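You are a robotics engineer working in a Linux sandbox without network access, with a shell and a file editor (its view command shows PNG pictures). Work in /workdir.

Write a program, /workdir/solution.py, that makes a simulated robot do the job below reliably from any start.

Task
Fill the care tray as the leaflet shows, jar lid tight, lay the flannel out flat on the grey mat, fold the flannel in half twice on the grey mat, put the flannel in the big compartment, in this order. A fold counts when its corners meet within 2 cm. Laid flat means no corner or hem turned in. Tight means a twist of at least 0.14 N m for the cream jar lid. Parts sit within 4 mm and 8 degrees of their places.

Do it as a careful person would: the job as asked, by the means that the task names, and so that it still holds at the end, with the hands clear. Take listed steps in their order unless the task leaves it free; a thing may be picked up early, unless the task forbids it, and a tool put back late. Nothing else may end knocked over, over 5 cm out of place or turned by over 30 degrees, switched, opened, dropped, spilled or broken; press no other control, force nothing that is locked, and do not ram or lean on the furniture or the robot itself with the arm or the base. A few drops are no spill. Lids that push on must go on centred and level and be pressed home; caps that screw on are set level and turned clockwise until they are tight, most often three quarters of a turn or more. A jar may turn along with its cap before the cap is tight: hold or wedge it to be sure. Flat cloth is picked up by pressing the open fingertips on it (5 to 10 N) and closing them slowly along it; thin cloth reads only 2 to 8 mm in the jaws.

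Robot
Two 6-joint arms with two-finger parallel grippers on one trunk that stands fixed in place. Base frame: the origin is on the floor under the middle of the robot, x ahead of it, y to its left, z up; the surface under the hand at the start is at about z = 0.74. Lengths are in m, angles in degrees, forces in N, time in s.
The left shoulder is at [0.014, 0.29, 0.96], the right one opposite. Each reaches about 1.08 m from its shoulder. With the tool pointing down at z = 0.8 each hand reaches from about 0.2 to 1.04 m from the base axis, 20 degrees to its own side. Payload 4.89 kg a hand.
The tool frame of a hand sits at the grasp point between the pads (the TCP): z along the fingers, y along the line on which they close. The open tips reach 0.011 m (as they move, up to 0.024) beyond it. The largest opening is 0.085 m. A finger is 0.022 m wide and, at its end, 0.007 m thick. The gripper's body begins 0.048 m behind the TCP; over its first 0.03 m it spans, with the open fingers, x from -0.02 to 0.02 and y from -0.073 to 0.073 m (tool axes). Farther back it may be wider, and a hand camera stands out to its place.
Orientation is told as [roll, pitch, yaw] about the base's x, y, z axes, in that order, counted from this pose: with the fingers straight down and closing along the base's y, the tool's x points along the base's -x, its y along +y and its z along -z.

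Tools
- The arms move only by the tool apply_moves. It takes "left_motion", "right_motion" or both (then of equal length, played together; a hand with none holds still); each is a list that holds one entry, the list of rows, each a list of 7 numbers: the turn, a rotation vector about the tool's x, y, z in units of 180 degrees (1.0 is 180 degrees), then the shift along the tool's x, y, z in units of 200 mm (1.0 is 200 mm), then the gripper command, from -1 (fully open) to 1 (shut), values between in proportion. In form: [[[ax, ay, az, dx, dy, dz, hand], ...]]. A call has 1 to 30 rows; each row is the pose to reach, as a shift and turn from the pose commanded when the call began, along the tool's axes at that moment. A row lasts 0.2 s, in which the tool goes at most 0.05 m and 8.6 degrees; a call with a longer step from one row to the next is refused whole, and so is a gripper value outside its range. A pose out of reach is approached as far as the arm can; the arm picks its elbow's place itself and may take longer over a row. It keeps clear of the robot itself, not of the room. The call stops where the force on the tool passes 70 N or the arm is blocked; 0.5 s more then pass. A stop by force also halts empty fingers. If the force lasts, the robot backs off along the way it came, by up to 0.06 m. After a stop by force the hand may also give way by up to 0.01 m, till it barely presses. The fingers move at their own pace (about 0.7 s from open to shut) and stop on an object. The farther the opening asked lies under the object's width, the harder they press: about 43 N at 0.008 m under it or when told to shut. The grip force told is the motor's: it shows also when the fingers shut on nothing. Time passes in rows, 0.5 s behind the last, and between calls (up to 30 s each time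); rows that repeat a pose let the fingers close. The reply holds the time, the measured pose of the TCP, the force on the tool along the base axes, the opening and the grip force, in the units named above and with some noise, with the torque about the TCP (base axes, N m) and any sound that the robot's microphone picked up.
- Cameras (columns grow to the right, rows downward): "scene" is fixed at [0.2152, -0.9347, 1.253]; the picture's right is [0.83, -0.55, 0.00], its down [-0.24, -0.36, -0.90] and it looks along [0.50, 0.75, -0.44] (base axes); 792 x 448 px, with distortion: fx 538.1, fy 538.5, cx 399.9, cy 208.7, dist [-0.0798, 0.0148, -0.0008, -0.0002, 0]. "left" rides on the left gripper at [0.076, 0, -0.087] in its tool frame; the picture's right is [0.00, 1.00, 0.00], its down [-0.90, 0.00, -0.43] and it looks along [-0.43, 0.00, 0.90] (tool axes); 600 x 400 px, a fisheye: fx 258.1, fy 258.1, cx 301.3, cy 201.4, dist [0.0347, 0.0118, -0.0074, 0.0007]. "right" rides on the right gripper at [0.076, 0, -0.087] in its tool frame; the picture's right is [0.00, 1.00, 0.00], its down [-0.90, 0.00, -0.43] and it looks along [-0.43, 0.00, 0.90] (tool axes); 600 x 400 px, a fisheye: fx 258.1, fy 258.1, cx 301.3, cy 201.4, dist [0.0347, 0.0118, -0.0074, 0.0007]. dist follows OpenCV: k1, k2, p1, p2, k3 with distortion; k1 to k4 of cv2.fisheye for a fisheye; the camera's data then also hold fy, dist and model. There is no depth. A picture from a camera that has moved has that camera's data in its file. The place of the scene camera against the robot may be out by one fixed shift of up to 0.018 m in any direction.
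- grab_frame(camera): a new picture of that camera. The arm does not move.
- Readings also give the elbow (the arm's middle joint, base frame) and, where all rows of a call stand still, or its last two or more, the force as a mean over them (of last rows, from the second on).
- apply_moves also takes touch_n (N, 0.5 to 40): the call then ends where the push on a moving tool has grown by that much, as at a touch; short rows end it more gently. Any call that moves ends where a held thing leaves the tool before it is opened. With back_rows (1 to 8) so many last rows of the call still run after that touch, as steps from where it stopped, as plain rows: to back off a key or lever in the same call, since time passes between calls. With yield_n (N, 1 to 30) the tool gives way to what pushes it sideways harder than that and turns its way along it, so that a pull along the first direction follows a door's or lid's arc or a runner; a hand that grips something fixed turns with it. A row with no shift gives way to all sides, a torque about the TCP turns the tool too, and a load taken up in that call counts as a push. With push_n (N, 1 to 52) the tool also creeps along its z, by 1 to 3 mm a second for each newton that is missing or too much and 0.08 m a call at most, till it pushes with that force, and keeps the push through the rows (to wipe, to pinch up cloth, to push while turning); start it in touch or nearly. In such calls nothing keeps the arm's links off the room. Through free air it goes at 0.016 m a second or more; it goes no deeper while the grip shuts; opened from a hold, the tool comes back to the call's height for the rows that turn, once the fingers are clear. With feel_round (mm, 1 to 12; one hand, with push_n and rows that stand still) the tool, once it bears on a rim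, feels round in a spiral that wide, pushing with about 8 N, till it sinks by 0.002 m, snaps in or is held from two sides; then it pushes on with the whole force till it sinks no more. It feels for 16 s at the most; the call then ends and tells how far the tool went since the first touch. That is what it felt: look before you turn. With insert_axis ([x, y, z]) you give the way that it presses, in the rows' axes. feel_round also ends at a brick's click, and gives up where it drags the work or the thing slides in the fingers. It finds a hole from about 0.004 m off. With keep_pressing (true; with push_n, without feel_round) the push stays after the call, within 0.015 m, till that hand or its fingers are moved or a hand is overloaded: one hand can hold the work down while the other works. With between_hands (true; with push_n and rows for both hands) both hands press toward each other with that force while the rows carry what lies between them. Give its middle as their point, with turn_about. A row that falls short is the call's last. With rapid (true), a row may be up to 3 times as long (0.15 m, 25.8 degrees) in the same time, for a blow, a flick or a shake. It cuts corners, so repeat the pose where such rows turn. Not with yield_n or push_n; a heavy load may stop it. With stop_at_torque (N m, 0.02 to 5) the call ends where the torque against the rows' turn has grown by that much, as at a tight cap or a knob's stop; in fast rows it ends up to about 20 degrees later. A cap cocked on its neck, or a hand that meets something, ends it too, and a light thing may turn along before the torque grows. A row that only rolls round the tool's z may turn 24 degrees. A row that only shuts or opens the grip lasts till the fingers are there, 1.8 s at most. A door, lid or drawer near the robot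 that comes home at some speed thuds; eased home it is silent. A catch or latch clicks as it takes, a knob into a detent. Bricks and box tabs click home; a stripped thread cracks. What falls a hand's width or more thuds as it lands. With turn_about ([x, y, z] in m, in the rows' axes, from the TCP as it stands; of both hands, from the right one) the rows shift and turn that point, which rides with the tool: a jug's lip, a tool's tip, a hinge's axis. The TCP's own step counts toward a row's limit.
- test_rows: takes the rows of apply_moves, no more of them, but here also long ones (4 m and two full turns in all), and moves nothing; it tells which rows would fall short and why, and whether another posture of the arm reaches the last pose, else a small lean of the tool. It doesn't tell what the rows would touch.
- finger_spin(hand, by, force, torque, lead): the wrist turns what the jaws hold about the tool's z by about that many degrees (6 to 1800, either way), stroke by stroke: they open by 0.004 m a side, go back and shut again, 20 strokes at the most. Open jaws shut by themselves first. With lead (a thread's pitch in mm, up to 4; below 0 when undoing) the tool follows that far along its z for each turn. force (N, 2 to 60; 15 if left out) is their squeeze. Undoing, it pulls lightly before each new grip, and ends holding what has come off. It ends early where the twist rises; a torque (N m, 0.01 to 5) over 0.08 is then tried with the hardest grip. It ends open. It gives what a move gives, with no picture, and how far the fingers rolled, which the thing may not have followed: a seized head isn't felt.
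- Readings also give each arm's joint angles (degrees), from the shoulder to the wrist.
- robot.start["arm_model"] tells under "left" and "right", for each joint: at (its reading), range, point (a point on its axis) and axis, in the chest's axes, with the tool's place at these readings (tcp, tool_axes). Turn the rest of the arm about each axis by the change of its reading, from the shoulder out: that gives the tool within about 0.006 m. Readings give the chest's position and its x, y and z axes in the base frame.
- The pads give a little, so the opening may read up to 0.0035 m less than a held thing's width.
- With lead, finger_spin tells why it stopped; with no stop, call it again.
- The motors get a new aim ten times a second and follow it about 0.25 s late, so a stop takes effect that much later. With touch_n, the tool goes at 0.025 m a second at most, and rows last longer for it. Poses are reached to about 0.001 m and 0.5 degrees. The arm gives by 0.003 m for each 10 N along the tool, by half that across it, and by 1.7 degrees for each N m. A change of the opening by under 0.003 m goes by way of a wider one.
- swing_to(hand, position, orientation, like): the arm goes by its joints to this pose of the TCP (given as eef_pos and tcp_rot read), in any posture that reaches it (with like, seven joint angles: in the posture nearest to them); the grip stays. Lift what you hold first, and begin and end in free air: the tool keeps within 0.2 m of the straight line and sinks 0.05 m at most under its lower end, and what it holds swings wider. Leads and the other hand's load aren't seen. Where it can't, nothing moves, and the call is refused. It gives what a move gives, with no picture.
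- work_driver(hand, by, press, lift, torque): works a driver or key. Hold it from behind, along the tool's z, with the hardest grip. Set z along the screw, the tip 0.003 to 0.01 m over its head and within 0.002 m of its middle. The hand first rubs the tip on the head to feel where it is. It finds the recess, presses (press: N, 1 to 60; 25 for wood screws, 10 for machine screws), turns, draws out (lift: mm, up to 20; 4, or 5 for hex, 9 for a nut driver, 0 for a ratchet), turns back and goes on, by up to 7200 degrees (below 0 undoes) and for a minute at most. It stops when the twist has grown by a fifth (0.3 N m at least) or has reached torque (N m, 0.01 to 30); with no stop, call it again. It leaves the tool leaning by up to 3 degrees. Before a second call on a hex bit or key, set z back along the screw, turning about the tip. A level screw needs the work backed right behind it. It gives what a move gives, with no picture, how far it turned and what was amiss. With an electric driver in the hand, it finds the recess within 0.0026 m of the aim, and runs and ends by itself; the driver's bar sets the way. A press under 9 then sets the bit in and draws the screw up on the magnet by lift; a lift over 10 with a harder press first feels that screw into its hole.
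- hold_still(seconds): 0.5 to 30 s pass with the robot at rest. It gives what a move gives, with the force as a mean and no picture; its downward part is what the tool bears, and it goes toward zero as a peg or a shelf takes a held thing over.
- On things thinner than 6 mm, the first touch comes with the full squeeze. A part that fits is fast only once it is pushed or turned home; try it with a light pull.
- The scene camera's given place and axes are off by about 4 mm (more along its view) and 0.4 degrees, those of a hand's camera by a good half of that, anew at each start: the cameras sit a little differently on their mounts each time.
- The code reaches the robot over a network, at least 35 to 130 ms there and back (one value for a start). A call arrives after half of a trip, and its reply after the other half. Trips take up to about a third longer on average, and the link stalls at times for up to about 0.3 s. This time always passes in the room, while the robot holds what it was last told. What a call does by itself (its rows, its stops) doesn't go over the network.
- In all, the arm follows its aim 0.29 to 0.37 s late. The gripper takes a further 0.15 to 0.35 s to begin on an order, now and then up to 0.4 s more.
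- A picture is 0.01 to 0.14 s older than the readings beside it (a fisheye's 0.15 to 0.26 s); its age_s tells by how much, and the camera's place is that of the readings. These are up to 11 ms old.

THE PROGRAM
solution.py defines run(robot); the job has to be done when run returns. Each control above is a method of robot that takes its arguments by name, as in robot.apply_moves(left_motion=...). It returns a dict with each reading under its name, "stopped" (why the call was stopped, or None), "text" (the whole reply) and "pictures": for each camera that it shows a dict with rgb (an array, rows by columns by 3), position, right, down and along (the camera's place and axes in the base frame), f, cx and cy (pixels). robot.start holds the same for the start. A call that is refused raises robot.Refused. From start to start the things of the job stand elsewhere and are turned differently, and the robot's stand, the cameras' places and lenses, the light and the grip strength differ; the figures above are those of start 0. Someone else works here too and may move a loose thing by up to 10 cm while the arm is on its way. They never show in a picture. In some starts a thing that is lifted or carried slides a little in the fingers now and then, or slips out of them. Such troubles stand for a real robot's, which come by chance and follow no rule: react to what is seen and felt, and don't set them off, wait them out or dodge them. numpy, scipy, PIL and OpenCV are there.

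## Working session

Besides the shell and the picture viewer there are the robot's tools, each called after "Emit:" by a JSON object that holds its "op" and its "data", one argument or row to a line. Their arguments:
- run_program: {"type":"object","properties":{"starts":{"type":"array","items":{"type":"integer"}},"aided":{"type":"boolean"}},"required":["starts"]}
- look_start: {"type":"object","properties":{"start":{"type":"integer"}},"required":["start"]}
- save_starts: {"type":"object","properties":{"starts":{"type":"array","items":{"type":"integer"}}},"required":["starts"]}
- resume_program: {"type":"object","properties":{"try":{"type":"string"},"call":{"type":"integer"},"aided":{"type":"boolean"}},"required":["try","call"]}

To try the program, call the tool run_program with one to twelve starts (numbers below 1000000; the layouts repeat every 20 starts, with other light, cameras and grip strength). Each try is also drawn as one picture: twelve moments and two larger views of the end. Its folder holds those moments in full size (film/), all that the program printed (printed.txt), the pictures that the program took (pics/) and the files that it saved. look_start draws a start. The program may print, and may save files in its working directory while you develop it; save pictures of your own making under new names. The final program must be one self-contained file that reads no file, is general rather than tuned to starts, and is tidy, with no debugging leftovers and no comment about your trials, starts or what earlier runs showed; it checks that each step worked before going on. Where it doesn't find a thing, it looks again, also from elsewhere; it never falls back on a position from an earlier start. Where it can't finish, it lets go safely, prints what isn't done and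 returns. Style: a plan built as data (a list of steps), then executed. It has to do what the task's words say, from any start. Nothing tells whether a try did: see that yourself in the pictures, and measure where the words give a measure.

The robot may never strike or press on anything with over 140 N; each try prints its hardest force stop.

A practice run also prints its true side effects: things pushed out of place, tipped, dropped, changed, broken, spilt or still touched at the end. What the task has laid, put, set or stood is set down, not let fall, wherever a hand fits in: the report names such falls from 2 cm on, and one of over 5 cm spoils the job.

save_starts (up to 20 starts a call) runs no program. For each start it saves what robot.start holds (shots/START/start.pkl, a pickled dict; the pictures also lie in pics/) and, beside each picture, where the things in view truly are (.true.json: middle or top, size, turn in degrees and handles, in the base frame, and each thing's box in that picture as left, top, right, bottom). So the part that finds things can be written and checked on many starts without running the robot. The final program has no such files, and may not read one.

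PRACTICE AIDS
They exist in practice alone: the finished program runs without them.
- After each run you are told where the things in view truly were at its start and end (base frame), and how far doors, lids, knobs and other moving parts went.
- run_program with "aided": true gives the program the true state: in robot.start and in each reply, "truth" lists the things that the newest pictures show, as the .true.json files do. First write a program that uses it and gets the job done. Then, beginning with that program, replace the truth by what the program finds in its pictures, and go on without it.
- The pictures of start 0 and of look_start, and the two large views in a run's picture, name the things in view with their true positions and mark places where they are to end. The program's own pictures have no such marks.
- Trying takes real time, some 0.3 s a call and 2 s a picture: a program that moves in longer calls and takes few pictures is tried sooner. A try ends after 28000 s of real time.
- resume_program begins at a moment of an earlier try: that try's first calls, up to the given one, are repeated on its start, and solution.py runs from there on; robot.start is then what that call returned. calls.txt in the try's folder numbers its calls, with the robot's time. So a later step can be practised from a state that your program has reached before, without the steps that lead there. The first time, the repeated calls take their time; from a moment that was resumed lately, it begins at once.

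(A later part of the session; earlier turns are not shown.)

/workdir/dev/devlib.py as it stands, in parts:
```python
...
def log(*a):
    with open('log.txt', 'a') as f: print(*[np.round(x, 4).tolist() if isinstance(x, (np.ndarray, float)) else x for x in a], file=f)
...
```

View /workdir/view/a.png

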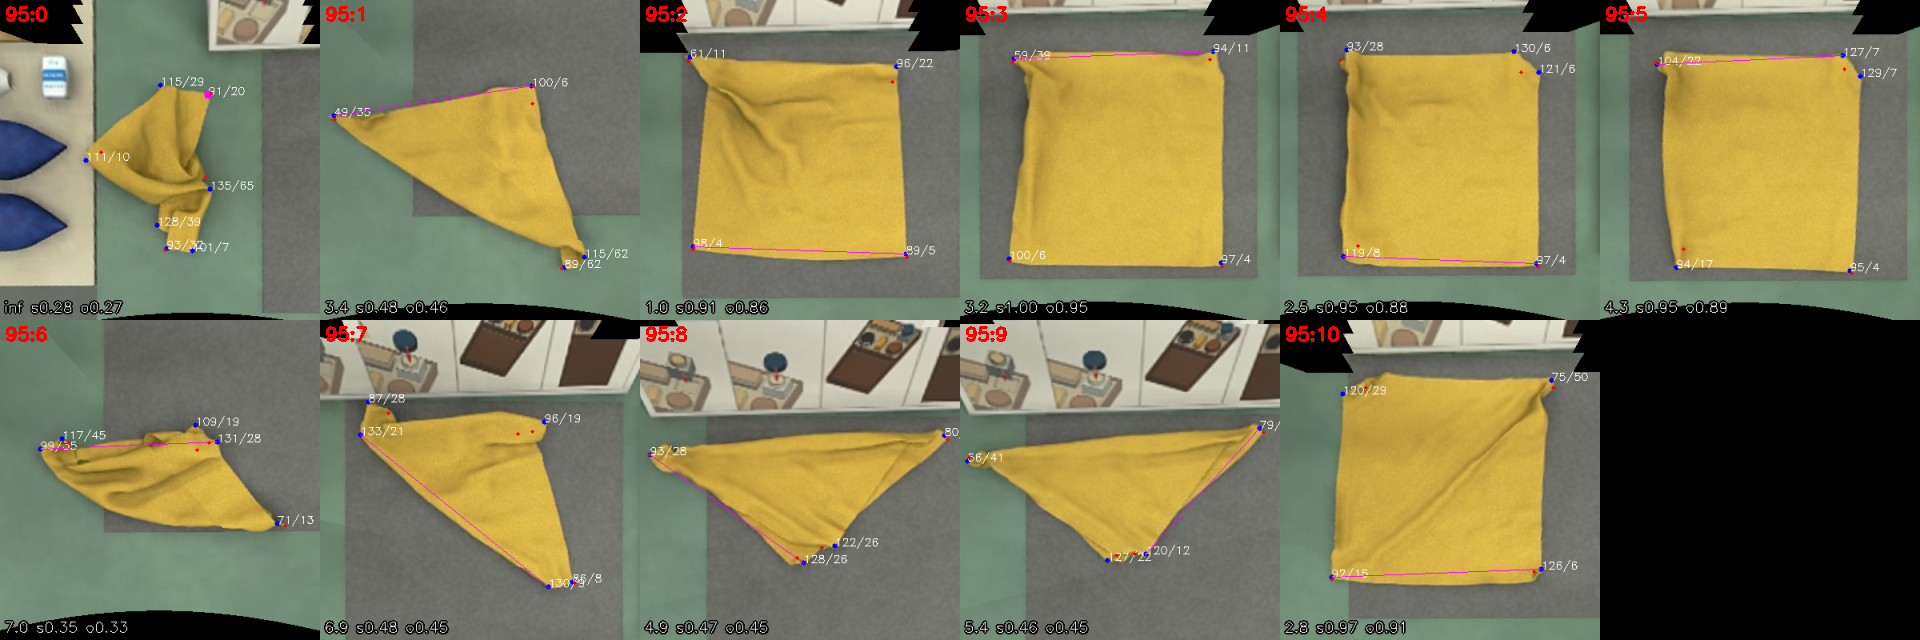

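```bash
cd /workdir && cat src/d_tray.py; cat dev/t10.py
```

```text
# ---------------------------------------------------------------- the tray and its parts

INSERT_TOP, POCKET_FLOOR, RIM, COMPARTMENT_FLOOR = 0.029, 0.020, 0.032, 0.006
INSERT, INSERT_SIZE = np.array([0.0, 0.092, 0.0]), np.array([0.18, 0.138])
COMPARTMENT, COMPARTMENT_SIZE = np.array([0.0, -0.072, 0.0]), np.array([0.18, 0.18])
PLAY = 0.003                # by so much a pocket is wider than its part
LEAFLET_REACH = 0.24        # so far to the right of the mat's middle the leaflet behind it may show
BENCH_WIDTH = 0.655         # from the middle of the mat to the board of other work on the right


def between(values, low, high):
    return (values > low) & (values < high)


def black(light, red, blue):
    return (between(red, -0.08, 0.1) & between(blue, -0.17, 0.03)) * np.interp(light, (0.65, 0.8, 1.3, 1.6), (1, 0.7, 0.6, 0))


def brown(light, red, blue):
    return between(blue, -0.7, -0.03) * np.interp(red, (0.04, 0.1, 0.22, 0.32), (0, 0.5, 0.6, 1))


def ochre(light, red, blue):
    return (blue < -0.47) & between(red, -0.12, 0.29) & (light > 0.7)


def beech(light, red, blue):
    return between(blue, -0.48, -0.23) & between(red, -0.04, 0.27) & (light > 1.05)


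def white(light, red, blue):
    return (between(red, -0.1, 0.09) & between(blue, -0.35, 0.04)) * np.interp(light, (1.1, 1.5), (0, 1))


def azure(light, red, blue):
    return (blue > 0.05) & (red < -0.13)


@dataclass(frozen=True)
class Part:
    """A thing for the tray. Its pose is that of the middle of its underside."""
    name: str
    size: tuple
    band: tuple             # from what height to what height it shows that size
    height: float
    symmetry: int           # the turn after which it looks the same; 0 if it is round
    colour: object
    pocket: tuple           # in the tray's frame
    grip_height: float      # where the fingertips go

    def outline(self, z, grown=0.0, centre=(0.0, 0.0)):
        if not self.symmetry:
            return circle(centre, (self.size[0] + grown) / 2, z)
        return rectangle(np.array(centre), np.add(self.size, grown), z, 0.003, 0.004)

    def distance(self, pose, xy):
        """How far places are from its footprint."""
        local = (xy - pose.xy) @ yawed(pose.yaw)[:2, :2]
        if not self.symmetry:
            return np.linalg.norm(local, axis=-1) - self.size[0] / 2
        return np.linalg.norm(np.maximum(np.abs(local) - np.array(self.size) / 2, 0), axis=-1)


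BLACK_TIN = Part("black polish tin", (0.054, 0.054), (0.014, 0.0225), 0.023, 0, black, (-0.0561, 0.0598), 0.012)
BROWN_TIN = Part("brown polish tin", (0.054, 0.054), (0.014, 0.0225), 0.023, 0, brown, (0.0561, 0.0598), 0.012)
SUEDE = Part("suede block", (0.021, 0.05), (0.001, 0.0255), 0.026, 180, ochre, (0.0, 0.0598), 0.012)
BRUSH = Part("horsehair brush", (0.1, 0.034), (0.018, 0.03), 0.032, 180, beech, (-0.0299, 0.1298), 0.014)
JAR = Part("shoe cream jar", (0.044, 0.044), (0.006, 0.034), 0.044, 90, white, (0.0591, 0.1282), 0.015)
LID = Part("cream jar lid", (0.041, 0.041), (0.0, 0.0135), 0.014, 0, azure, JAR.pocket, 0.003)
PARTS = (BLACK_TIN, BROWN_TIN, SUEDE, BRUSH, JAR, LID)
LID_BITE = 0.010            # so far the tight lid reaches down over the neck


def pockets(parts):
    return joined(*(part.outline(INSERT_TOP, PLAY, part.pocket) for part in parts))


def tray_edges(job):
    """The edges of the tray that are darker on their inner side, or would be if it were inside out."""
    border = rectangle(INSERT[:2], INSERT_SIZE, INSERT_TOP + 0.001, 0.008)
    empty = [part for part in PARTS if part is not LID and part not in job.seated]
    return joined(Outline(border.points, -border.normals), *([pockets(empty)] if empty else []))


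def spot_tray(job, views):
    chart = Chart(views, job.mat.xy + (-0.5, -BENCH_WIDTH), job.mat.xy + (0.5, 0.2), TABLE + RIM, 0.004)
    light, red, blue = shades(chart.rgb)
    beige = between(red, -0.06, 0.14) & between(blue, -0.36, -0.12) & (light > 0.9)
    wood = between(red, 0.1, 0.5) & (light < 1.15)
    insert, compartment = (*INSERT[:2], *INSERT_SIZE / 2), (*COMPARTMENT[:2], *COMPARTMENT_SIZE / 2)
    layers = [(beige, [(*compartment, -1.0), (*insert, 1.0)]),
              (wood, [(*insert, -1.0), (*compartment, 1.0)]),
              (-1.0 * is_table(chart.rgb), [(0, 0, *TRAY_SIZE / 2, 1.0)])]
    _, _, yaw = best_match(chart, layers, range(0, 360, 12))
    score, xy, yaw = best_match(chart, layers, np.arange(yaw - 10, yaw + 11, 2))
    return Pose(at(xy, TABLE), yawed(yaw)) if score > 0.8 else None


def tray_overlap(job, tray):
    """How far the tray reaches over the right edge of the mat."""
    corners = tray.carry([(x * TRAY_SIZE[0] / 2, y * TRAY_SIZE[1] / 2, 0) for x in (-1, 1) for y in (-1, 1)])
    return corners[:, 1].max() - (job.mat.p[1] - MAT_SIZE[1] / 2)


def fit_tray(job, views, pose, spans, calibrate=False):
    pose = Pose(at(pose.xy, np.interp(tray_overlap(job, pose), (0, 0.1), (TABLE, MAT_TOP))), pose.R)
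    return fit_outline(views, pose, tray_edges(job), brighter_outside, (0.01, 0.01, 0, 0, 0, 0.05), spans, calibrate)


def survey(job, attempt=0):
    """Pictures of the right side of the bench; further attempts look from other sides."""
    job.park("left")
    yaw, shift = ((0, 0.0), (60, 0.06), (-60, -0.06))[attempt % 3]
    offsets = np.array([(-0.06, -0.2), (-0.22, -0.42), (-0.02, -0.45), (0.17, -0.4)]) + (0, shift)
    job.survey = [job.look("right", job.mat.xy + offset, 0.4, yaw) for offset in offsets]
    return job.survey


def find_tray(job):
    """Finds the tray with the right camera; the first time also that camera's error on its mount."""
    calibrate = job.tray is None
    for attempt in range(3):
        rough = spot_tray(job, survey(job, attempt))
        if rough is None:
            continue
        middle = rough.carry(INSERT)[:2]
        looks = ((0.0, 0.3, -80), (0.05, 0.21, 0), (0.05, 0.21, 80)) if calibrate else ((0.0, 0.24, 0),)
        views = [job.look("right", middle - back * heading(yaw), height, yaw) for back, height, yaw in looks]
        fit = fit_tray(job, views, rough, (0.012, 0.006, 0.003, 0.002), calibrate)
        log('TRAY', fit.pose.p, fit.pose.yaw, fit.support, fit.mount_error)
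        if fit.support > 0.55:
            job.tray = fit.pose
            if calibrate:
                job.mount_error["right"] = fit.mount_error
            return
    raise Trouble("the care tray is not to be seen")


def find_tray_again(job):
    """Looks at the tray where it last was, and over the whole bench if it is not there."""
    view = job.look("right", job.tray.carry(INSERT / 2)[:2], 0.3)
    rough = spot_tray(job, [view])
    fit = rough and fit_tray(job, [view], rough, (0.012, 0.006, 0.003, 0.002))
    log('AGAIN', *([fit.pose.p, fit.pose.yaw, fit.support] if fit else []))
    if fit and fit.support > 0.55:
        job.tray = fit.pose
    else:
        find_tray(job)


def follow_tray(job, view):
    """Brings the tray's pose up to date from a close view."""
    fit = fit_tray(job, [view], job.tray, (0.003, 0.002))
    change = job.tray.inverse() @ fit.pose
    log('FOLLOW', change.carry(INSERT) - INSERT, change.yaw, fit.support)
    if fit.support < 0.45:
        raise Trouble("the care tray is no longer where it was")
    if np.linalg.norm(change.carry(INSERT) - INSERT) > 0.0015 or abs(change.yaw) > 1:
        job.tray = fit.pose


def seat_of(job, part):
    """The pose that a part has in its pocket."""
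    return job.tray @ Pose(at(part.pocket, POCKET_FLOOR), np.eye(3))


def ground(job, xy):
    """The height of whatever a part at this place stands on."""
    for part in job.seated:
        if part.distance(seat_of(job, part), xy) < 0:
            return job.tray.p[2] + POCKET_FLOOR + part.height
    if job.room_beside_tray(xy) == 0:
        on_insert = job.tray.inverse().carry(at(xy, 0))[1] > 0.02
        return job.tray.p[2] + ((INSERT_TOP + POCKET_FLOOR) / 2 if on_insert else COMPARTMENT_FLOOR)
    return MAT_TOP if (np.abs(xy - job.mat.xy) < MAT_SIZE / 2).all() else TABLE


# ---------------------------------------------------------------- finding the parts

def spot_part(job, part, views, low, high, z, in_tray):
    """The best match of a part's colour and shape in a region, over all views that show it: score and pose."""
    charts = [Chart([view], low, high, z + part.band[1], 0.002) for view in views]
    chart = Chart(views, low, high, z + part.band[1], 0.002)
    colour = np.max([part.colour(*shades(each.rgb)) * each.seen * 1.0 for each in charts], 0)
    table = np.max([is_table(each.rgb) * each.seen * 1.0 for each in charts], 0)
    for other in job.seated if part is not LID else ():
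        colour[other.distance(seat_of(job, other), chart.xy) < 0.008] = 0
    if not in_tray:
        colour[job.room_beside_tray(chart.xy) == 0] = 0
    colour[(chart.xy[..., 0] > job.mat.p[0] + MAT_SIZE[0] / 2) & (chart.xy[..., 1] > job.mat.p[1] - LEAFLET_REACH)] = 0
    a, b = np.array(part.size) / 2
    ring, gap, body = ((0, 0, a + more, b + more) for more in (0.02, 0.008, 0.0))
    layers = [(colour, [(*ring, -0.6), (*gap, 0.0), (*body, 1.0)]),
              (0.4 * table, [(*ring, 1.0), (*gap, 0.0), (*body, -1.5)])]
    score, xy, yaw = best_match(chart, layers, range(0, part.symmetry or 1, 6), not part.symmetry)
    return score, Pose(at(xy, ground(job, xy)), yawed(yaw))


def silhouette(part, pose, view):
    """The part's outline as a camera sees it: its top, but its foot where a side faces the camera."""
    top = part.outline(part.band[1])
    facing = ((pose.inverse().carry(view.camera.p) - top.points) * top.normals).sum(1) > 0
    return Outline(top.points - np.outer(facing, UP) * np.ptp(part.band), top.normals)


def fit_part(part, view, pose, slack, spans):
    for span in spans:
        fit = fit_outline([view], pose, silhouette(part, pose, view), leaves_background, slack, [span])
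        pose = fit.pose
    return fit


def spot_on_bench(job, part, views, in_tray=False):
    return spot_part(job, part, views, job.mat.xy + (-0.48, -BENCH_WIDTH), job.mat.xy + (0.5, 0.15), TABLE, in_tray)


def note_places(job):
    """Notes where the newest survey shows the parts that are still to be put in."""
    for part in PARTS:
        score, pose = spot_on_bench(job, part, job.survey)
        job.places[part] = pose if score > 0.8 and part not in job.seated else None


def search(job, part):
    """Looks over the bench, from more and more sides, until the part shows."""
    views = []
    for attempt in range(3):
        views += survey(job, attempt)
        note_places(job)
        for in_tray in (False, True)[:attempt + 1]:
            score, pose = spot_on_bench(job, part, views, in_tray)
            log('SEARCH', part.name, attempt, in_tray, score, pose.p)
            if score > (0.6 if attempt else 0.8):
                return pose
    raise Trouble(f"the {part.name} is not to be seen")


# ---------------------------------------------------------------- moving the parts

HOVER = 0.04                # from the fingertips to the top of a part while it is looked at
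SPARE = 0.014               # by so much the jaws are wider than a part on the way down


def tip_length(opening):
    return TIP - 0.056 + np.sqrt(0.057 ** 2 - (opening / 2 - 0.006) ** 2)


def jaw_width(part, pose, tool):
    """The part's width along the line on which the fingers close."""
    return part.size[int(abs(pose.R[:, 1] @ tool.R[:, 1]) > 0.7)]


def clearance(job, part, tool, width):
    """How much room the fingers have beside the tray and the other parts."""
    fingers = tool.carry([(x, side * (width + SPARE) / 2 + side * y, 0.015)
                          for x in (-0.011, 0, 0.011) for y in (0.0, 0.01) for side in (-1, 1)])[:, :2]
    others = {**job.places, **{other: seat_of(job, other) for other in job.seated}}
    gaps = [other.distance(pose, fingers).min() for other, pose in others.items()
            if pose is not None and other is not part and (other, part) != (JAR, LID)]
    if job.room_beside_tray(tool.xy) > 0:
        gaps += [job.room_beside_tray(fingers).min(), fingers[:, 1].min() - job.mat.p[1] + BENCH_WIDTH + 0.005]
    return min(gaps + [0.02])


def rate(job, part, pose, tool, yaw):
    """The lower, the better a tool pose suits for holding the part there."""
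    if not job.arms.reaches("right", tool.shifted(0.09 * UP)) or abs(tool.yaw) > 135:
        return np.inf
    room = clearance(job, part, tool, jaw_width(part, pose, tool))
    return angle_between(tool.R, upright(tool.xy, 0, tool.yaw).R) / 8 + abs(tool.yaw - yaw) / 90 - room / 0.004 + 10 * (room < 0.002)


def choose_grip(job, part, pose, yaw):
    """The tool pose for taking a part: clear of its neighbours, and pitched only as far as the reach asks for."""
    turns = range(0, 360, 15 if not part.symmetry else 180 if max(part.size) > OPEN else 90)
    grips = []
    for turn in turns:
        for pitch in np.radians(np.arange(-36, 37, 3)):
            axes = yawed(turn + (pose.yaw if part.symmetry else 0)) @ turned((0, pitch, 0)) @ DOWN
            tips = pose.p + UP * (part.grip_height + 0.008 * abs(np.sin(pitch)))
            grips.append(Pose(tips - tip_length(jaw_width(part, pose, Pose(tips, axes))) * axes[:, 2], axes))
    grip = min(grips, key=lambda tool: rate(job, part, pose, tool, yaw))
    if rate(job, part, pose, grip, yaw) == np.inf:
        raise Trouble(f"the {part.name} is out of reach")
    return grip


def travel(job, goal, z, *more, step=0.045):
    """Takes the right hand to a pose by way of a level path at least that high."""
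    arms = job.arms
    now = arms.pose("right")
    z = max(z, min(now.p[2], goal.p[2]))
    over = [arms.leaning("right", Pose(at(pose.xy, max(z, pose.p[2])), pose.R)) for pose in (now, goal)]
    arms.go("right", *over, goal, *more, step=step)


def sight(job, part):
    """Hovers over the part until it shows where it was thought to be; gives its pose and the grip for it."""
    arms = job.arms
    pose = job.places.get(part)
    for _ in range(6):
        pose = pose or search(job, part)
        grip = choose_grip(job, part, pose, arms.pose("right").yaw / 2)
        travel(job, grip.shifted(UP * (part.height - part.grip_height + HOVER)), 0.86, OPEN)
        view = job.view("right")
        by_tray = job.room_beside_tray(pose.xy) < 0.01
        score, rough = spot_part(job, part, [view], pose.xy - 0.13, pose.xy + 0.13, pose.p[2], by_tray)
        fit = fit_part(part, view, rough, (0.01, 0.01, 0, 0, 0, 0.2 * bool(part.symmetry)), (0.006, 0.003, 0.002))
        log('SIGHT', part.name, score, fit.support, fit.pose.p, fit.pose.yaw, err(job, part, fit.pose))
        if score < 0.45 or fit.support < 0.3:
            pose = None
            continue
        moved, pose = np.linalg.norm(fit.pose.p - pose.p), fit.pose
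        job.places[part] = pose
        if moved < 0.012:
            return pose, choose_grip(job, part, pose, grip.yaw)
    raise Trouble(f"the {part.name} does not show clearly")


def check_hold(job, part, held):
    width = jaw_width(part, held, Pose(np.zeros(3), np.eye(3)))
< truncated lines 322-399 >
...ed(-0.005 * UP), step=0.0015, touch_n=3)
    excess = arms.pose("right").p[2] - touch.p[2] if touched else -np.inf
    arms.go("right", touch.shifted(0.035 * UP), step=0.015)
    log('TOP', part.name, excess, err(job, part, seat))
    return excess


def set_aside(job, part):
    """After a mishap: sets the part down where it came from if it is still held, and lifts the hand."""
    arms = job.arms
    now, source = arms.pose("right"), job.places.get(part)
    job.places[part] = None
    if arms.opening["right"] == SHUT and source is not None and np.linalg.norm(now.xy - source.xy) > 0.03:
        if arms.width("right") > 0.01:
            above = Pose(at(source.xy, min(now.p[2], source.p[2] + 0.055)), now.R)
            travel(job, arms.leaning("right", above), now.p[2])
            arms.feel("right", arms.pose("right").shifted(-0.06 * UP), touch_n=4)
        job.places[part] = Pose(at(arms.pose("right").xy, ground(job, arms.pose("right").xy)), source.R)
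    release(job)
    find_tray_again(job)


def seat_part(job, part):
    """Puts a part in its pocket, and feels that it has gone down to the floor."""
    for _ in range(8):
        try:
            pose, grip = sight(job, part)
            if np.linalg.norm(pose.xy - seat_of(job, part).xy) > 0.004 or feel_top(job, part, part.height) > 0.0025:
                put_in(job, part, take(job, part, pose, grip))
            job.places[part] = seat_of(job, part)
            if -0.004 < feel_top(job, part, part.height) <= 0.0025:
                job.places[part] = None
                job.seated.append(part)
                return
        except Trouble as trouble:
            log('TROUBLE', trouble)
            set_aside(job, part)
    raise Trouble(f"the {part.name} does not sit in its pocket")


def spin_lid(job, degrees, **options):
    reply = job.arms.call("finger_spin", hand="right", by=degrees, force=20, lead=2.5 * np.sign(degrees), **options)
    job.arms.opening["right"] = min(job.arms.width("right"), OPEN)
    return reply["stopped"]


def put_on_lid(job):
    """Sets the lid on the neck and screws it on; tells whether it came to a stop."""
    arms = job.arms
    held = take(job, LID, *sight(job, LID))
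    on_neck = carry_over(job, LID, held, JAR.height - 0.004)
    arms.settle("right", on_neck.shifted(0.009 * UP))
    check_hold(job, LID, held)
    if not arms.feel("right", on_neck.shifted(-0.008 * UP), step=0.0015, touch_n=3):
        raise Trouble("the lid did not meet the jar")
    check_hold(job, LID, held)
    log('LID', arms.pose("right").p[2] - on_neck.p[2])
    level = upright(seat_of(job, LID).xy, (on_neck @ held).p[2] + LID.grip_height + tip_length(LID.size[0]), on_neck.yaw)
    arms.go("right", LID.size[0] + 0.01, arms.leaning("right", level), step=0.005)
    for _ in range(3):
        stop = spin_lid(job, 720, torque=0.22)
        if stop:
            return "torque" in stop
    return False


def screw_lid(job):
    """Screws the lid tight; one that stops before it is down is undone and set on anew."""
    arms = job.arms
    for _ in range(8):
        try:
            stopped = put_on_lid(job)
            grip = arms.pose("right")
            release(job)
            find_tray_again(job)
            excess = feel_top(job, LID, JAR.height + LID.height - LID_BITE)
            if stopped and abs(excess) <= 0.0025:
                job.seated.append(LID)
                return
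            if excess > -0.004:
                travel(job, grip.shifted(0.03 * UP), 0, LID.size[0] + SPARE, grip, step=0.01)
                spin_lid(job, -720)
                arms.go("right", SHUT, arms.pose("right").shifted(0.02 * UP), step=0.005)
            raise Trouble("the lid did not go on")
        except Trouble as trouble:
            log('TROUBLE', trouble)
            set_aside(job, LID)
    raise Trouble("the jar's lid is not tight")


# ---------------------------------------------------------------- sliding the tray

def slide_tray(job, goal):
    """Slides the tray to a place by the wall of the big compartment that faces most along the way."""
    arms, tray = job.arms, job.tray
    way = at(goal - tray.xy, 0)
    half = TRAY_SIZE / 2 - 0.003
    walls = [((0.0, -half[1], 0.0), 0), ((half[0], -0.01, 0.0), 90), ((-half[0], -0.01, 0.0), 90)]
    place, turn = max(walls, key=lambda wall: abs(heading(tray.yaw + wall[1] + 90) @ unit(way[:2])) + wall[0][0] * tray.R[1, 0])
    grip = upright(tray.carry(place), tray.p[2] + RIM - 0.016 + TIP, wrap(tray.yaw + turn, 180))
    grip = arms.leaning("right", grip)
    job.park("left")
    travel(job, grip.shifted(0.028 * UP), 0.87, 0.026)
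    if not arms.feel("right", grip, touch_n=6):
        arms.go("right", SHUT)
        if arms.width("right") > 0.002:
            arms.go("right", grip.shifted(way), step=0.008)
    arms.go("right", 0.02)
    arms.go("right", arms.pose("right").shifted(0.05 * UP), step=0.015)
    job.tray = tray.shifted(at(arms.pose("right").xy - grip.xy, 0))
    find_tray_again(job)


def clear_mat(job):
    """Slides the tray off the mat, if it stands on it."""
    for _ in range(3):
        if tray_overlap(job, job.tray) < 0.005:
            return
        slide_tray(job, job.tray.xy - (0, tray_overlap(job, job.tray) + 0.015))
    raise Trouble("the care tray still stands on the grey mat")
def run(robot):
    robot = Spy(robot); job = Job(Arms(robot)); n = start_number()
    try:
        find_mat(job); log('mat', job.mat.p, job.mat.yaw, job.mount_error['left'])
        find_tray(job); note_places(job)
        for part in PARTS[:5]: seat_part(job, part)
        screw_lid(job)
        clear_mat(job)
        job.look("right", job.tray.xy, 0.3); job.park("right")
        for part in PARTS: log('END', part.name, err(job, part, seat_of(job, part)))
    except Trouble as e: print('TROUBLE', e); log('FAILED', e)
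```

```bash
cd /workdir && sed -n 300,412p src/d_tray.py; grep -n "^def ground" -A3 src/*.py; ls shots | head -3; python3 - <<'EOF'
import json,glob
f=sorted(glob.glob('/workdir/shots/0/**/*.true.json',recursive=True)); print(f)
d=json.load(open([x for x in f if 'scene' in x][0]))
for t in (d if isinstance(d,list) else d.get('things',d)): print(json.dumps(t)[:420])
EOF
```

```text
    pose = job.places.get(part)
    for _ in range(6):
        pose = pose or search(job, part)
        grip = choose_grip(job, part, pose, arms.pose("right").yaw / 2)
        travel(job, grip.shifted(UP * (part.height - part.grip_height + HOVER)), 0.86, OPEN)
        view = job.view("right")
        by_tray = job.room_beside_tray(pose.xy) < 0.01
        score, rough = spot_part(job, part, [view], pose.xy - 0.13, pose.xy + 0.13, pose.p[2], by_tray)
        fit = fit_part(part, view, rough, (0.01, 0.01, 0, 0, 0, 0.2 * bool(part.symmetry)), (0.006, 0.003, 0.002))
        log('SIGHT', part.name, score, fit.support, fit.pose.p, fit.pose.yaw, err(job, part, fit.pose))
        if score < 0.45 or fit.support < 0.3:
            pose = None
            continue
        moved, pose = np.linalg.norm(fit.pose.p - pose.p), fit.pose
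        job.places[part] = pose
        if moved < 0.012:
            return pose, choose_grip(job, part, pose, grip.yaw)
    raise Trouble(f"the {part.name} does not show clearly")


def check_hold(job, part, held):
    width = jaw_width(part, held, Pose(np.zeros(3), np.eye(3)))
    if abs(job.arms.width("right") - width + 0.0015) > 0.0035:
        raise Trouble(f"the {part.name} is not in the fingers")


def take(job, part, pose, grip):
    """Picks the part up; gives its pose in the tool's frame."""
    arms = job.arms
    above = grip.shifted(UP * (part.height - part.grip_height + 0.012))
    arms.go("right", jaw_width(part, pose, grip) + SPARE, above, above, step=0.02)
    if arms.feel("right", grip, touch_n=6) and arms.pose("right").p[2] > grip.p[2] + 0.004:
        raise Trouble(f"the fingers met something on their way down to the {part.name}")
    arms.go("right", SHUT)
    held = Pose((arms.pose("right").inverse() @ pose).p * (1, 0, 1), grip.R.T @ pose.R)
    check_hold(job, part, held)
    return held


def choose_release(job, part, held, seat):
    """The tool pose that brings the held part to its seat, in the best of the turns that look the same."""
    tools = [seat @ Pose(np.zeros(3), yawed(turn)) @ held.inverse() for turn in range(0, 360, part.symmetry or 15)]
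    yaw = job.arms.pose("right").yaw
    return min(tools, key=lambda tool: rate(job, part, tool @ held, tool, yaw))


def shows_in_hand(job, part, held, view):
    """Whether the part's colour shows where it should be between the fingers."""
    points = (job.arms.pose("right") @ held).carry(part.outline(part.height, -0.012).points)
    share = np.mean(part.colour(*shades(view.sample(view.project(points)[None]))) > 0)
    log('HELD', part.name, share, err(job, part, job.arms.pose("right") @ held))
    return share > 0.6


def carry_over(job, part, held, height):
    """Brings the held part over its pocket; gives the tool pose that has it that high above the pocket's floor."""
    tallest = max([job.tray.p[2] + POCKET_FLOOR + other.height for other in job.seated] + [TABLE + JAR.height])
    seat = seat_of(job, part).shifted(height * UP)
    hover = choose_release(job, part, held, seat).shifted(UP * max(0.016, tallest + 0.008 - seat.p[2]))
    travel(job, hover, hover.p[2] + 0.004, step=0.03)
    check_hold(job, part, held)
    view = job.view("right")
    if not shows_in_hand(job, part, held, view) and part is LID:
        raise Trouble(f"the {part.name} has slid in the fingers")
    follow_tray(job, view)
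    return choose_release(job, part, held, seat_of(job, part).shifted(height * UP))


def release(job):
    arms = job.arms
    arms.go("right", min(arms.width("right") + 0.009, OPEN))
    arms.go("right", arms.pose("right").shifted(0.035 * UP), step=0.015)


def put_in(job, part, held):
    """Lowers the held part into its pocket, feeling for it if it lands on the rim."""
    arms = job.arms
    seated = carry_over(job, part, held, 0.0)
    arms.settle("right", seated.shifted(UP * (INSERT_TOP - POCKET_FLOOR + 0.005)))
    check_hold(job, part, held)
    arms.feel("right", seated.shifted(-0.002 * UP), step=0.002, touch_n=4)
    check_hold(job, part, held)
    log('PUT', part.name, arms.pose("right").p[2] - seated.p[2])
    if arms.pose("right").p[2] > seated.p[2] + 0.005:
        down = -arms.pose("right").R[2]
        arms.play({"right": [(arms.pose("right"), SHUT)] * 3}, push_n=8, feel_round=5, insert_axis=[*map(float, down)])
    release(job)


def feel_top(job, part, height):
    """By how much whatever is in the part's pocket stands higher than that, as the fingertips feel it."""
    arms, seat = job.arms, seat_of(job, part)
    yaw = arms.pose("right").yaw
    yaw += wrap(seat.yaw - yaw, 90) * bool(part.symmetry)
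    opening = jaw_width(part, seat, upright(seat.xy, 0, yaw)) - 0.014
    axes = arms.leaning("right", upright(seat.xy, seat.p[2] + height + 0.06, yaw)).R
    lowest = 0.011 * abs(axes[2, 0]) + opening / 2 * abs(axes[2, 1])
    touch = Pose(seat.p + UP * (height + lowest) - tip_length(opening) * axes[:, 2], axes)
    travel(job, touch.shifted(0.022 * UP), 0, opening, touch.shifted(0.012 * UP), step=0.02)
    touched = arms.feel("right", touch.shifted(-0.005 * UP), step=0.0015, touch_n=3)
    excess = arms.pose("right").p[2] - touch.p[2] if touched else -np.inf
    arms.go("right", touch.shifted(0.035 * UP), step=0.015)
    log('TOP', part.name, excess, err(job, part, seat))
    return excess


def set_aside(job, part):
    """After a mishap: sets the part down where it came from if it is still held, and lifts the hand."""
    arms = job.arms
    now, source = arms.pose("right"), job.places.get(part)
    job.places[part] = None
    if arms.opening["right"] == SHUT and source is not None and np.linalg.norm(now.xy - source.xy) > 0.03:
        if arms.width("right") > 0.01:
src/d_tray.py:167:def ground(job, xy):
src/d_tray.py-168-    """The height of whatever a part at this place stands on."""
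src/d_tray.py-169-    for part in job.seated:
src/d_tray.py-170-        if part.distance(seat_of(job, part), xy) < 0:
0
1
10
['/workdir/shots/0/pics/000_left.true.json', '/workdir/shots/0/pics/000_right.true.json', '/workdir/shots/0/pics/000_scene.true.json']
{"name": "care tray", "centre": [0.859, -0.38, 0.756], "size": [0.192, 0.336, 0.032], "yaw": -175.0, "tilt": 0, "foot_top_z": [0.74, 0.772], "box": [425, 201, 643, 331]}
{"name": "black polish tin", "centre": [0.532, -0.501, 0.751], "size": [0.054, 0.054, 0.023], "yaw": 137.0, "tilt": 0, "foot_top_z": [0.74, 0.763], "box": [395, 348, 436, 388]}
{"name": "brown polish tin", "centre": [0.39, -0.377, 0.751], "size": [0.054, 0.054, 0.023], "yaw": -32.0, "tilt": 0, "foot_top_z": [0.74, 0.763], "box": [257, 335, 298, 374]}
{"name": "suede block", "centre": [0.604, -0.297, 0.753], "size": [0.021, 0.05, 0.026], "yaw": -93.0, "tilt": 0, "foot_top_z": [0.74, 0.766], "box": [365, 265, 397, 291]}
{"name": "horsehair brush", "centre": [0.678, -0.524, 0.756], "size": [0.1, 0.034, 0.032], "yaw": -179.0, "tilt": 0, "foot_top_z": [0.74, 0.772], "box": [477, 311, 542, 363]}
{"name": "shoe cream jar", "centre": [0.683, -0.407, 0.762], "size": [0.044, 0.044, 0.044], "yaw": 66.0, "tilt": 0, "foot_top_z": [0.74, 0.784], "box": [444, 274, 478, 310]}
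{"name": "cream jar lid", "centre": [0.658, -0.208, 0.747], "size": [0.041, 0.041, 0.014], "yaw": -106.0, "tilt": 0, "foot_top_z": [0.74, 0.754], "box": [369, 241, 392, 259]}
{"name": "flannel", "centre": [0.67, 0.299, 0.759], "corners": [[0.569, 0.283, 0.743], [0.581, 0.246, 0.745], [0.777, 0.274, 0.741], [0.767, 0.339, 0.741]], "top_z": 0.802, "own_corners": [[0.569, 0.283, 0.743], [0.67, 0.268, 0.741], [0.777, 0.274, 0.741], [0.64, 0.371, 0.741]], "lies_open": 0.24, "box": [246, 142, 323, 178]}
{"name": "grey mat", "top": [0.628, 0.045, 0.742], "size": [0.35, 0.33], "yaw": -90.0}
{"name": "big compartment", "top": [0.852, -0.308, 0.746], "size": [0.18, 0.18], "yaw": -175.0}
{"name": "heel trim", "centre": [0.601, -0.653, 0.756], "size": [0.046, 0.05, 0.004], "yaw": -90.0, "tilt": 0, "foot_top_z": [0.754, 0.758], "box": [516, 396, 567, 436]}
{"name": "heel lift", "centre": [0.685, -0.653, 0.752], "size": [0.045, 0.049, 0.012], "yaw": -90.0, "tilt": 0, "foot_top_z": [0.746, 0.758], "box": [563, 370, 611, 410]}
{"name": "heel block", "centre": [0.517, -0.653, 0.754], "size": [0.051, 0.055, 0.016], "yaw": -90.0, "tilt": 0, "foot_top_z": [0.746, 0.762], "box": [458, 423, 517, 459]}
{"name": "heel tip", "centre": [0.769, -0.653, 0.758], "size": [0.042, 0.047, 0.008], "yaw": -90.0, "tilt": 0, "foot_top_z": [0.754, 0.762], "box": [607, 344, 651, 376]}
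{"name": "steel shank", "centre": [0.568, -0.731, 0.772], "size": [0.014, 0.142, 0.036], "yaw": -90.0, "tilt": 0, "foot_top_z": [0.754, 0.79], "box": [580, 424, 621, 457]}
{"name": "cork filler", "centre": [0.693, -0.731, 0.755], "size": [0.041, 0.046, 0.003], "yaw": -90.0, "tilt": 0, "foot_top_z": [0.754, 0.757], "box": [618, 412, 659, 445]}
```

```bash
cd /workdir && ls runs | sed 's/_start.*//' | uniq -c | tr '\n' ' '; ls runs/029_start47 | head -50 | tr '\n' ' '; grep -h "TROUBLE\|FAILED" runs/029_start*/log.txt runs/028_start*/log.txt | sort | uniq -c | sort -rn | cut -c1-200
```

```text
      1 002       1 003       1 004       4 005       1 006       1 007       1 008      12 009       8 010       1 011       1 012       1 013       1 014       1 015       1 016      12 017       1 018       1 019       1 020       1 021       1 022       1 023       1 024       1 025       1 026       8 027       6 028      12 029      12 030       1 031      12 032       1 033      12 034       1 035       1 036       1 037       1 038       1 039       1 040       1 041       1 042       1 043       1 044       1 045      12 046      12 047       1 048       1 049       1 050       1 051      12 052      12 053 calls.txt film film.png log.txt p003.pkl p005.pkl p007.pkl p009.pkl p012.pkl p014.pkl p016.pkl p018.pkl p020.pkl p022.pkl p024.pkl p026.pkl p028.pkl p030.pkl p035.pkl p046.pkl p054.pkl p056.pkl p058.pkl p060.pkl p062.pkl p064.pkl p066.pkl p068.pkl p070.pkl p072.pkl p074.pkl p076.pkl p078.pkl p080.pkl p082.pkl p084.pkl p086.pkl p088.pkl p090.pkl p092.pkl p094.pkl p096.pkl p098.pkl p100.pkl p102.pkl p104.pkl p106.pkl p108.pkl p110.pkl p112.pkl       9 TROUBLE the brown polish tin is not in the fingers
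      6 TROUBLE the brown polish tin does not show clearly
      2 TROUBLE stopped in row 9 (right hand): the held thing left the tool; the commanded pose is now the measured one
      2 TROUBLE stopped in row 8 (right hand): the held thing left the tool; the commanded pose is now the measured one
      2 FAILED the brown polish tin does not sit in its pocket
      1 TROUBLE the suede block was not caught
      1 TROUBLE the right hand fell short
      1 TROUBLE the cream jar lid was not caught
      1 TROUBLE the cream jar lid has slid in the fingers
      1 TROUBLE stopped in row 18 (right hand): the held thing left the tool; the commanded pose is now the measured one
      1 TROUBLE stopped in row 16 (right hand): the held thing left the tool; the commanded pose is now the measured one
      1 TROUBLE stopped in row 13 (right hand): the held thing left the tool; the commanded pose is now the measured one
      1 TROUBLE stopped in row 10 (right hand): the held thing left the tool; the commanded pose is now the measured one
      1 FAILED the right hand fell short
```

```bash
cd /workdir && for d in runs/028_start* runs/029_start*; do if grep -q "TROUBLE" $d/log.txt; then echo "== $d"; grep -n -A14 "TROUBLE" $d/log.txt | grep -E "TROUBLE|SIGHT|SEARCH|TOP" | cut -c1-170 | head -12; grep -iE "dropp|fell|tipped|side effect|slip" $d/printed.txt | head -3; fi; done; cat runs/029_start42/printed.txt | head -20
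```

```text
== runs/028_start42
56:TROUBLE stopped in row 9 (right hand): the held thing left the tool; the commanded pose is now the measured one
61-SIGHT brown polish tin 1.2625 0.825 [0.8246, -0.2445, 0.74] 0.0 ERR [0.6, -0.5, 0.5] yaw 0 tilt 0
64-SIGHT brown polish tin 1.2824 0.75 [0.8239, -0.2446, 0.74] 0.0 ERR [-0.1, -0.6, 0.5] yaw 0 tilt 0
69:TROUBLE stopped in row 10 (right hand): the held thing left the tool; the commanded pose is now the measured one
74-SIGHT brown polish tin 1.2889 0.775 [0.7654, -0.2055, 0.74] 0.0 ERR [0.4, -0.5, 0.5] yaw 0 tilt 0
77-SIGHT brown polish tin 1.2787 0.775 [0.7645, -0.2055, 0.74] 0.0 ERR [-0.5, -0.5, 0.5] yaw 0 tilt 0
102:TROUBLE the suede block was not caught
107-SIGHT suede block 1.3532 0.9545 [0.7036, -0.3374, 0.74] 141.248 ERR [-0.6, 0.3, 0.0] yaw 0 tilt 0
110-SIGHT suede block 1.3727 0.9545 [0.7036, -0.3377, 0.74] 141.3323 ERR [-0.5, -0.0, 0.0] yaw 0 tilt 0
155:TROUBLE stopped in row 8 (right hand): the held thing left the tool; the commanded pose is now the measured one
160-SIGHT shoe cream jar 1.2252 0.6538 [0.7862, -0.4532, 0.74] 68.3029 ERR [-0.4, 0.7, 0.0] yaw 0 tilt 0
163-SIGHT shoe cream jar 1.2397 0.7885 [0.786, -0.4534, 0.74] 68.6084 ERR [-0.2, 0.6, 0.0] yaw 1 tilt 0
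== runs/028_start47
114:TROUBLE stopped in row 13 (right hand): the held thing left the tool; the commanded pose is now the measured one
119-SIGHT shoe cream jar 1.237 0.6538 [0.7497, -0.391, 0.74] 20.5707 ERR [0.7, -1.0, 0.0] yaw -0 tilt 0
122-SIGHT shoe cream jar 1.2372 0.7885 [0.7487, -0.3901, 0.74] 20.3098 ERR [-0.3, -0.0, 0.0] yaw -1 tilt 0
127:TROUBLE stopped in row 9 (right hand): the held thing left the tool; the commanded pose is now the measured one
132-SIGHT shoe cream jar 1.2265 0.6154 [0.748, -0.3898, 0.74] 19.6946 ERR [-1.2, -0.4, 0.0] yaw -0 tilt 0
161:TROUBLE the cream jar lid was not caught
== runs/029_start42
142:TROUBLE the cream jar lid has slid in the fingers
152-SIGHT cream jar lid 0.7145 0.225 [0.7171, -0.5155, 0.74] 0.0 ERR [0.9, 9.2, -14.0] yaw 0 tilt 90
190:TROUBLE the right hand fell short
TROUBLE the right hand fell short
== runs/029_start47
61:TROUBLE stopped in row 16 (right hand): the held thing left the tool; the commanded pose is now the measured one
69-SIGHT brown polish tin 0.5815 0.2 [0.7164, -0.1199, 0.7467] 0.0 ERR [51.4, 38.1, -26.8] yaw 0 tilt 34
175:TROUBLE the brown polish tin does not show clearly
189-SEARCH brown polish tin 0 False 0.6944 [0.7325, -0.316, 0.74]
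307:TROUBLE the brown polish tin does not show clearly
321-SEARCH brown polish tin 0 False 0.6914 [0.7325, -0.318, 0.74]
439:TROUBLE the brown polish tin does not show clearly
453-SEARCH brown polish tin 0 False 0.691 [0.7165, -0.356, 0.74]
511:TROUBLE the brown polish tin is not in the fingers
525-SEARCH brown polish tin 0 False 0.6896 [0.7345, -0.316, 0.74]
643:TROUBLE the brown polish tin does not show clearly
657-SEARCH brown polish tin 0 False 0.6986 [0.7345, -0.316, 0.74]
== runs/029_start51
55:TROUBLE the brown polish tin is not in the fingers
69-SEARCH brown polish tin 0 False 1.2968 [0.3237, -0.4056, 0.74]
76:TROUBLE the brown polish tin is not in the fingers
90-SEARCH brown polish tin 0 False 1.2556 [0.3237, -0.4036, 0.74]
97:TROUBLE the brown polish tin is not in the fingers
111-SEARCH brown polish tin 0 False 1.2984 [0.3237, -0.4056, 0.74]
118:TROUBLE the brown polish tin is not in the fingers
132-SEARCH brown polish tin 0 False 1.2842 [0.3237, -0.4056, 0.74]
139:TROUBLE the brown polish tin is not in the fingers
153-SEARCH brown polish tin 0 False 1.3012 [0.3237, -0.4056, 0.74]
160:TROUBLE the brown polish tin is not in the fingers
174-SEARCH brown polish tin 0 False 1.278 [0.3237, -0.4056, 0.74]
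== runs/029_start53
115:TROUBLE stopped in row 8 (right hand): the held thing left the tool; the commanded pose is now the measured one
123-SIGHT shoe cream jar 1.0236 0.75 [0.3447, -0.2586, 0.74] 23.4667 ERR [1.0, 1.3, 0.0] yaw -1 tilt 0
126-SIGHT shoe cream jar 0.8496 0.9423 [0.3435, -0.2598, 0.74] 23.623 ERR [-0.4, 0.4, 0.0] yaw -0 tilt 0
== runs/029_start55
55:TROUBLE stopped in row 18 (right hand): the held thing left the tool; the commanded pose is now the measured one
63-SIGHT brown polish tin 0.6365 0.55 [0.7586, -0.2221, 0.7645] 0.0 ERR [-4.4, 2.9, 5.0] yaw 0 tilt 0
67-TOP brown polish tin 0.0001 ERR [-0.5, 2.7, 0.5] yaw 0 tilt 0
TROUBLE the right hand fell short
```

```bash
cd /workdir && python3 - <<'EOF'
import sys; sys.path.insert(0,'dev')
import cv2, numpy as np, pickle, glob
ims=[]
for d,n in (('029_start47',[46,54,56]),('029_start42',None)):
    L=open(f'runs/{d}/log.txt').read().split('\n')
    if n is None:
        i=[k for k,l in enumerate(L) if 'has slid' in l][0]; ps=[(k,int(l.split()[0][1:])) for k,l in enumerate(L) if ' pic ' in l]
        n=[[p for k,p in ps if k<i][-1]]+[p for k,p in ps if k>i][:8:2]+[ps[-1][1]]
    for k in n:
        r=pickle.load(open(f'runs/{d}/p{k:03d}.pkl','rb')); im=np.ascontiguousarray(r['pic']['rgb'][...,::-1]); cv2.putText(im,f'{d} {k}',(5,20),0,0.6,(0,0,255),2); ims.append(im)
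while len(ims)%3: ims.append(ims[0]*0)
cv2.imwrite('view/a.png',np.vstack([np.hstack(ims[k:k+3]) for k in range(0,len(ims),3)]))
EOF
```

```text
(no output)
```

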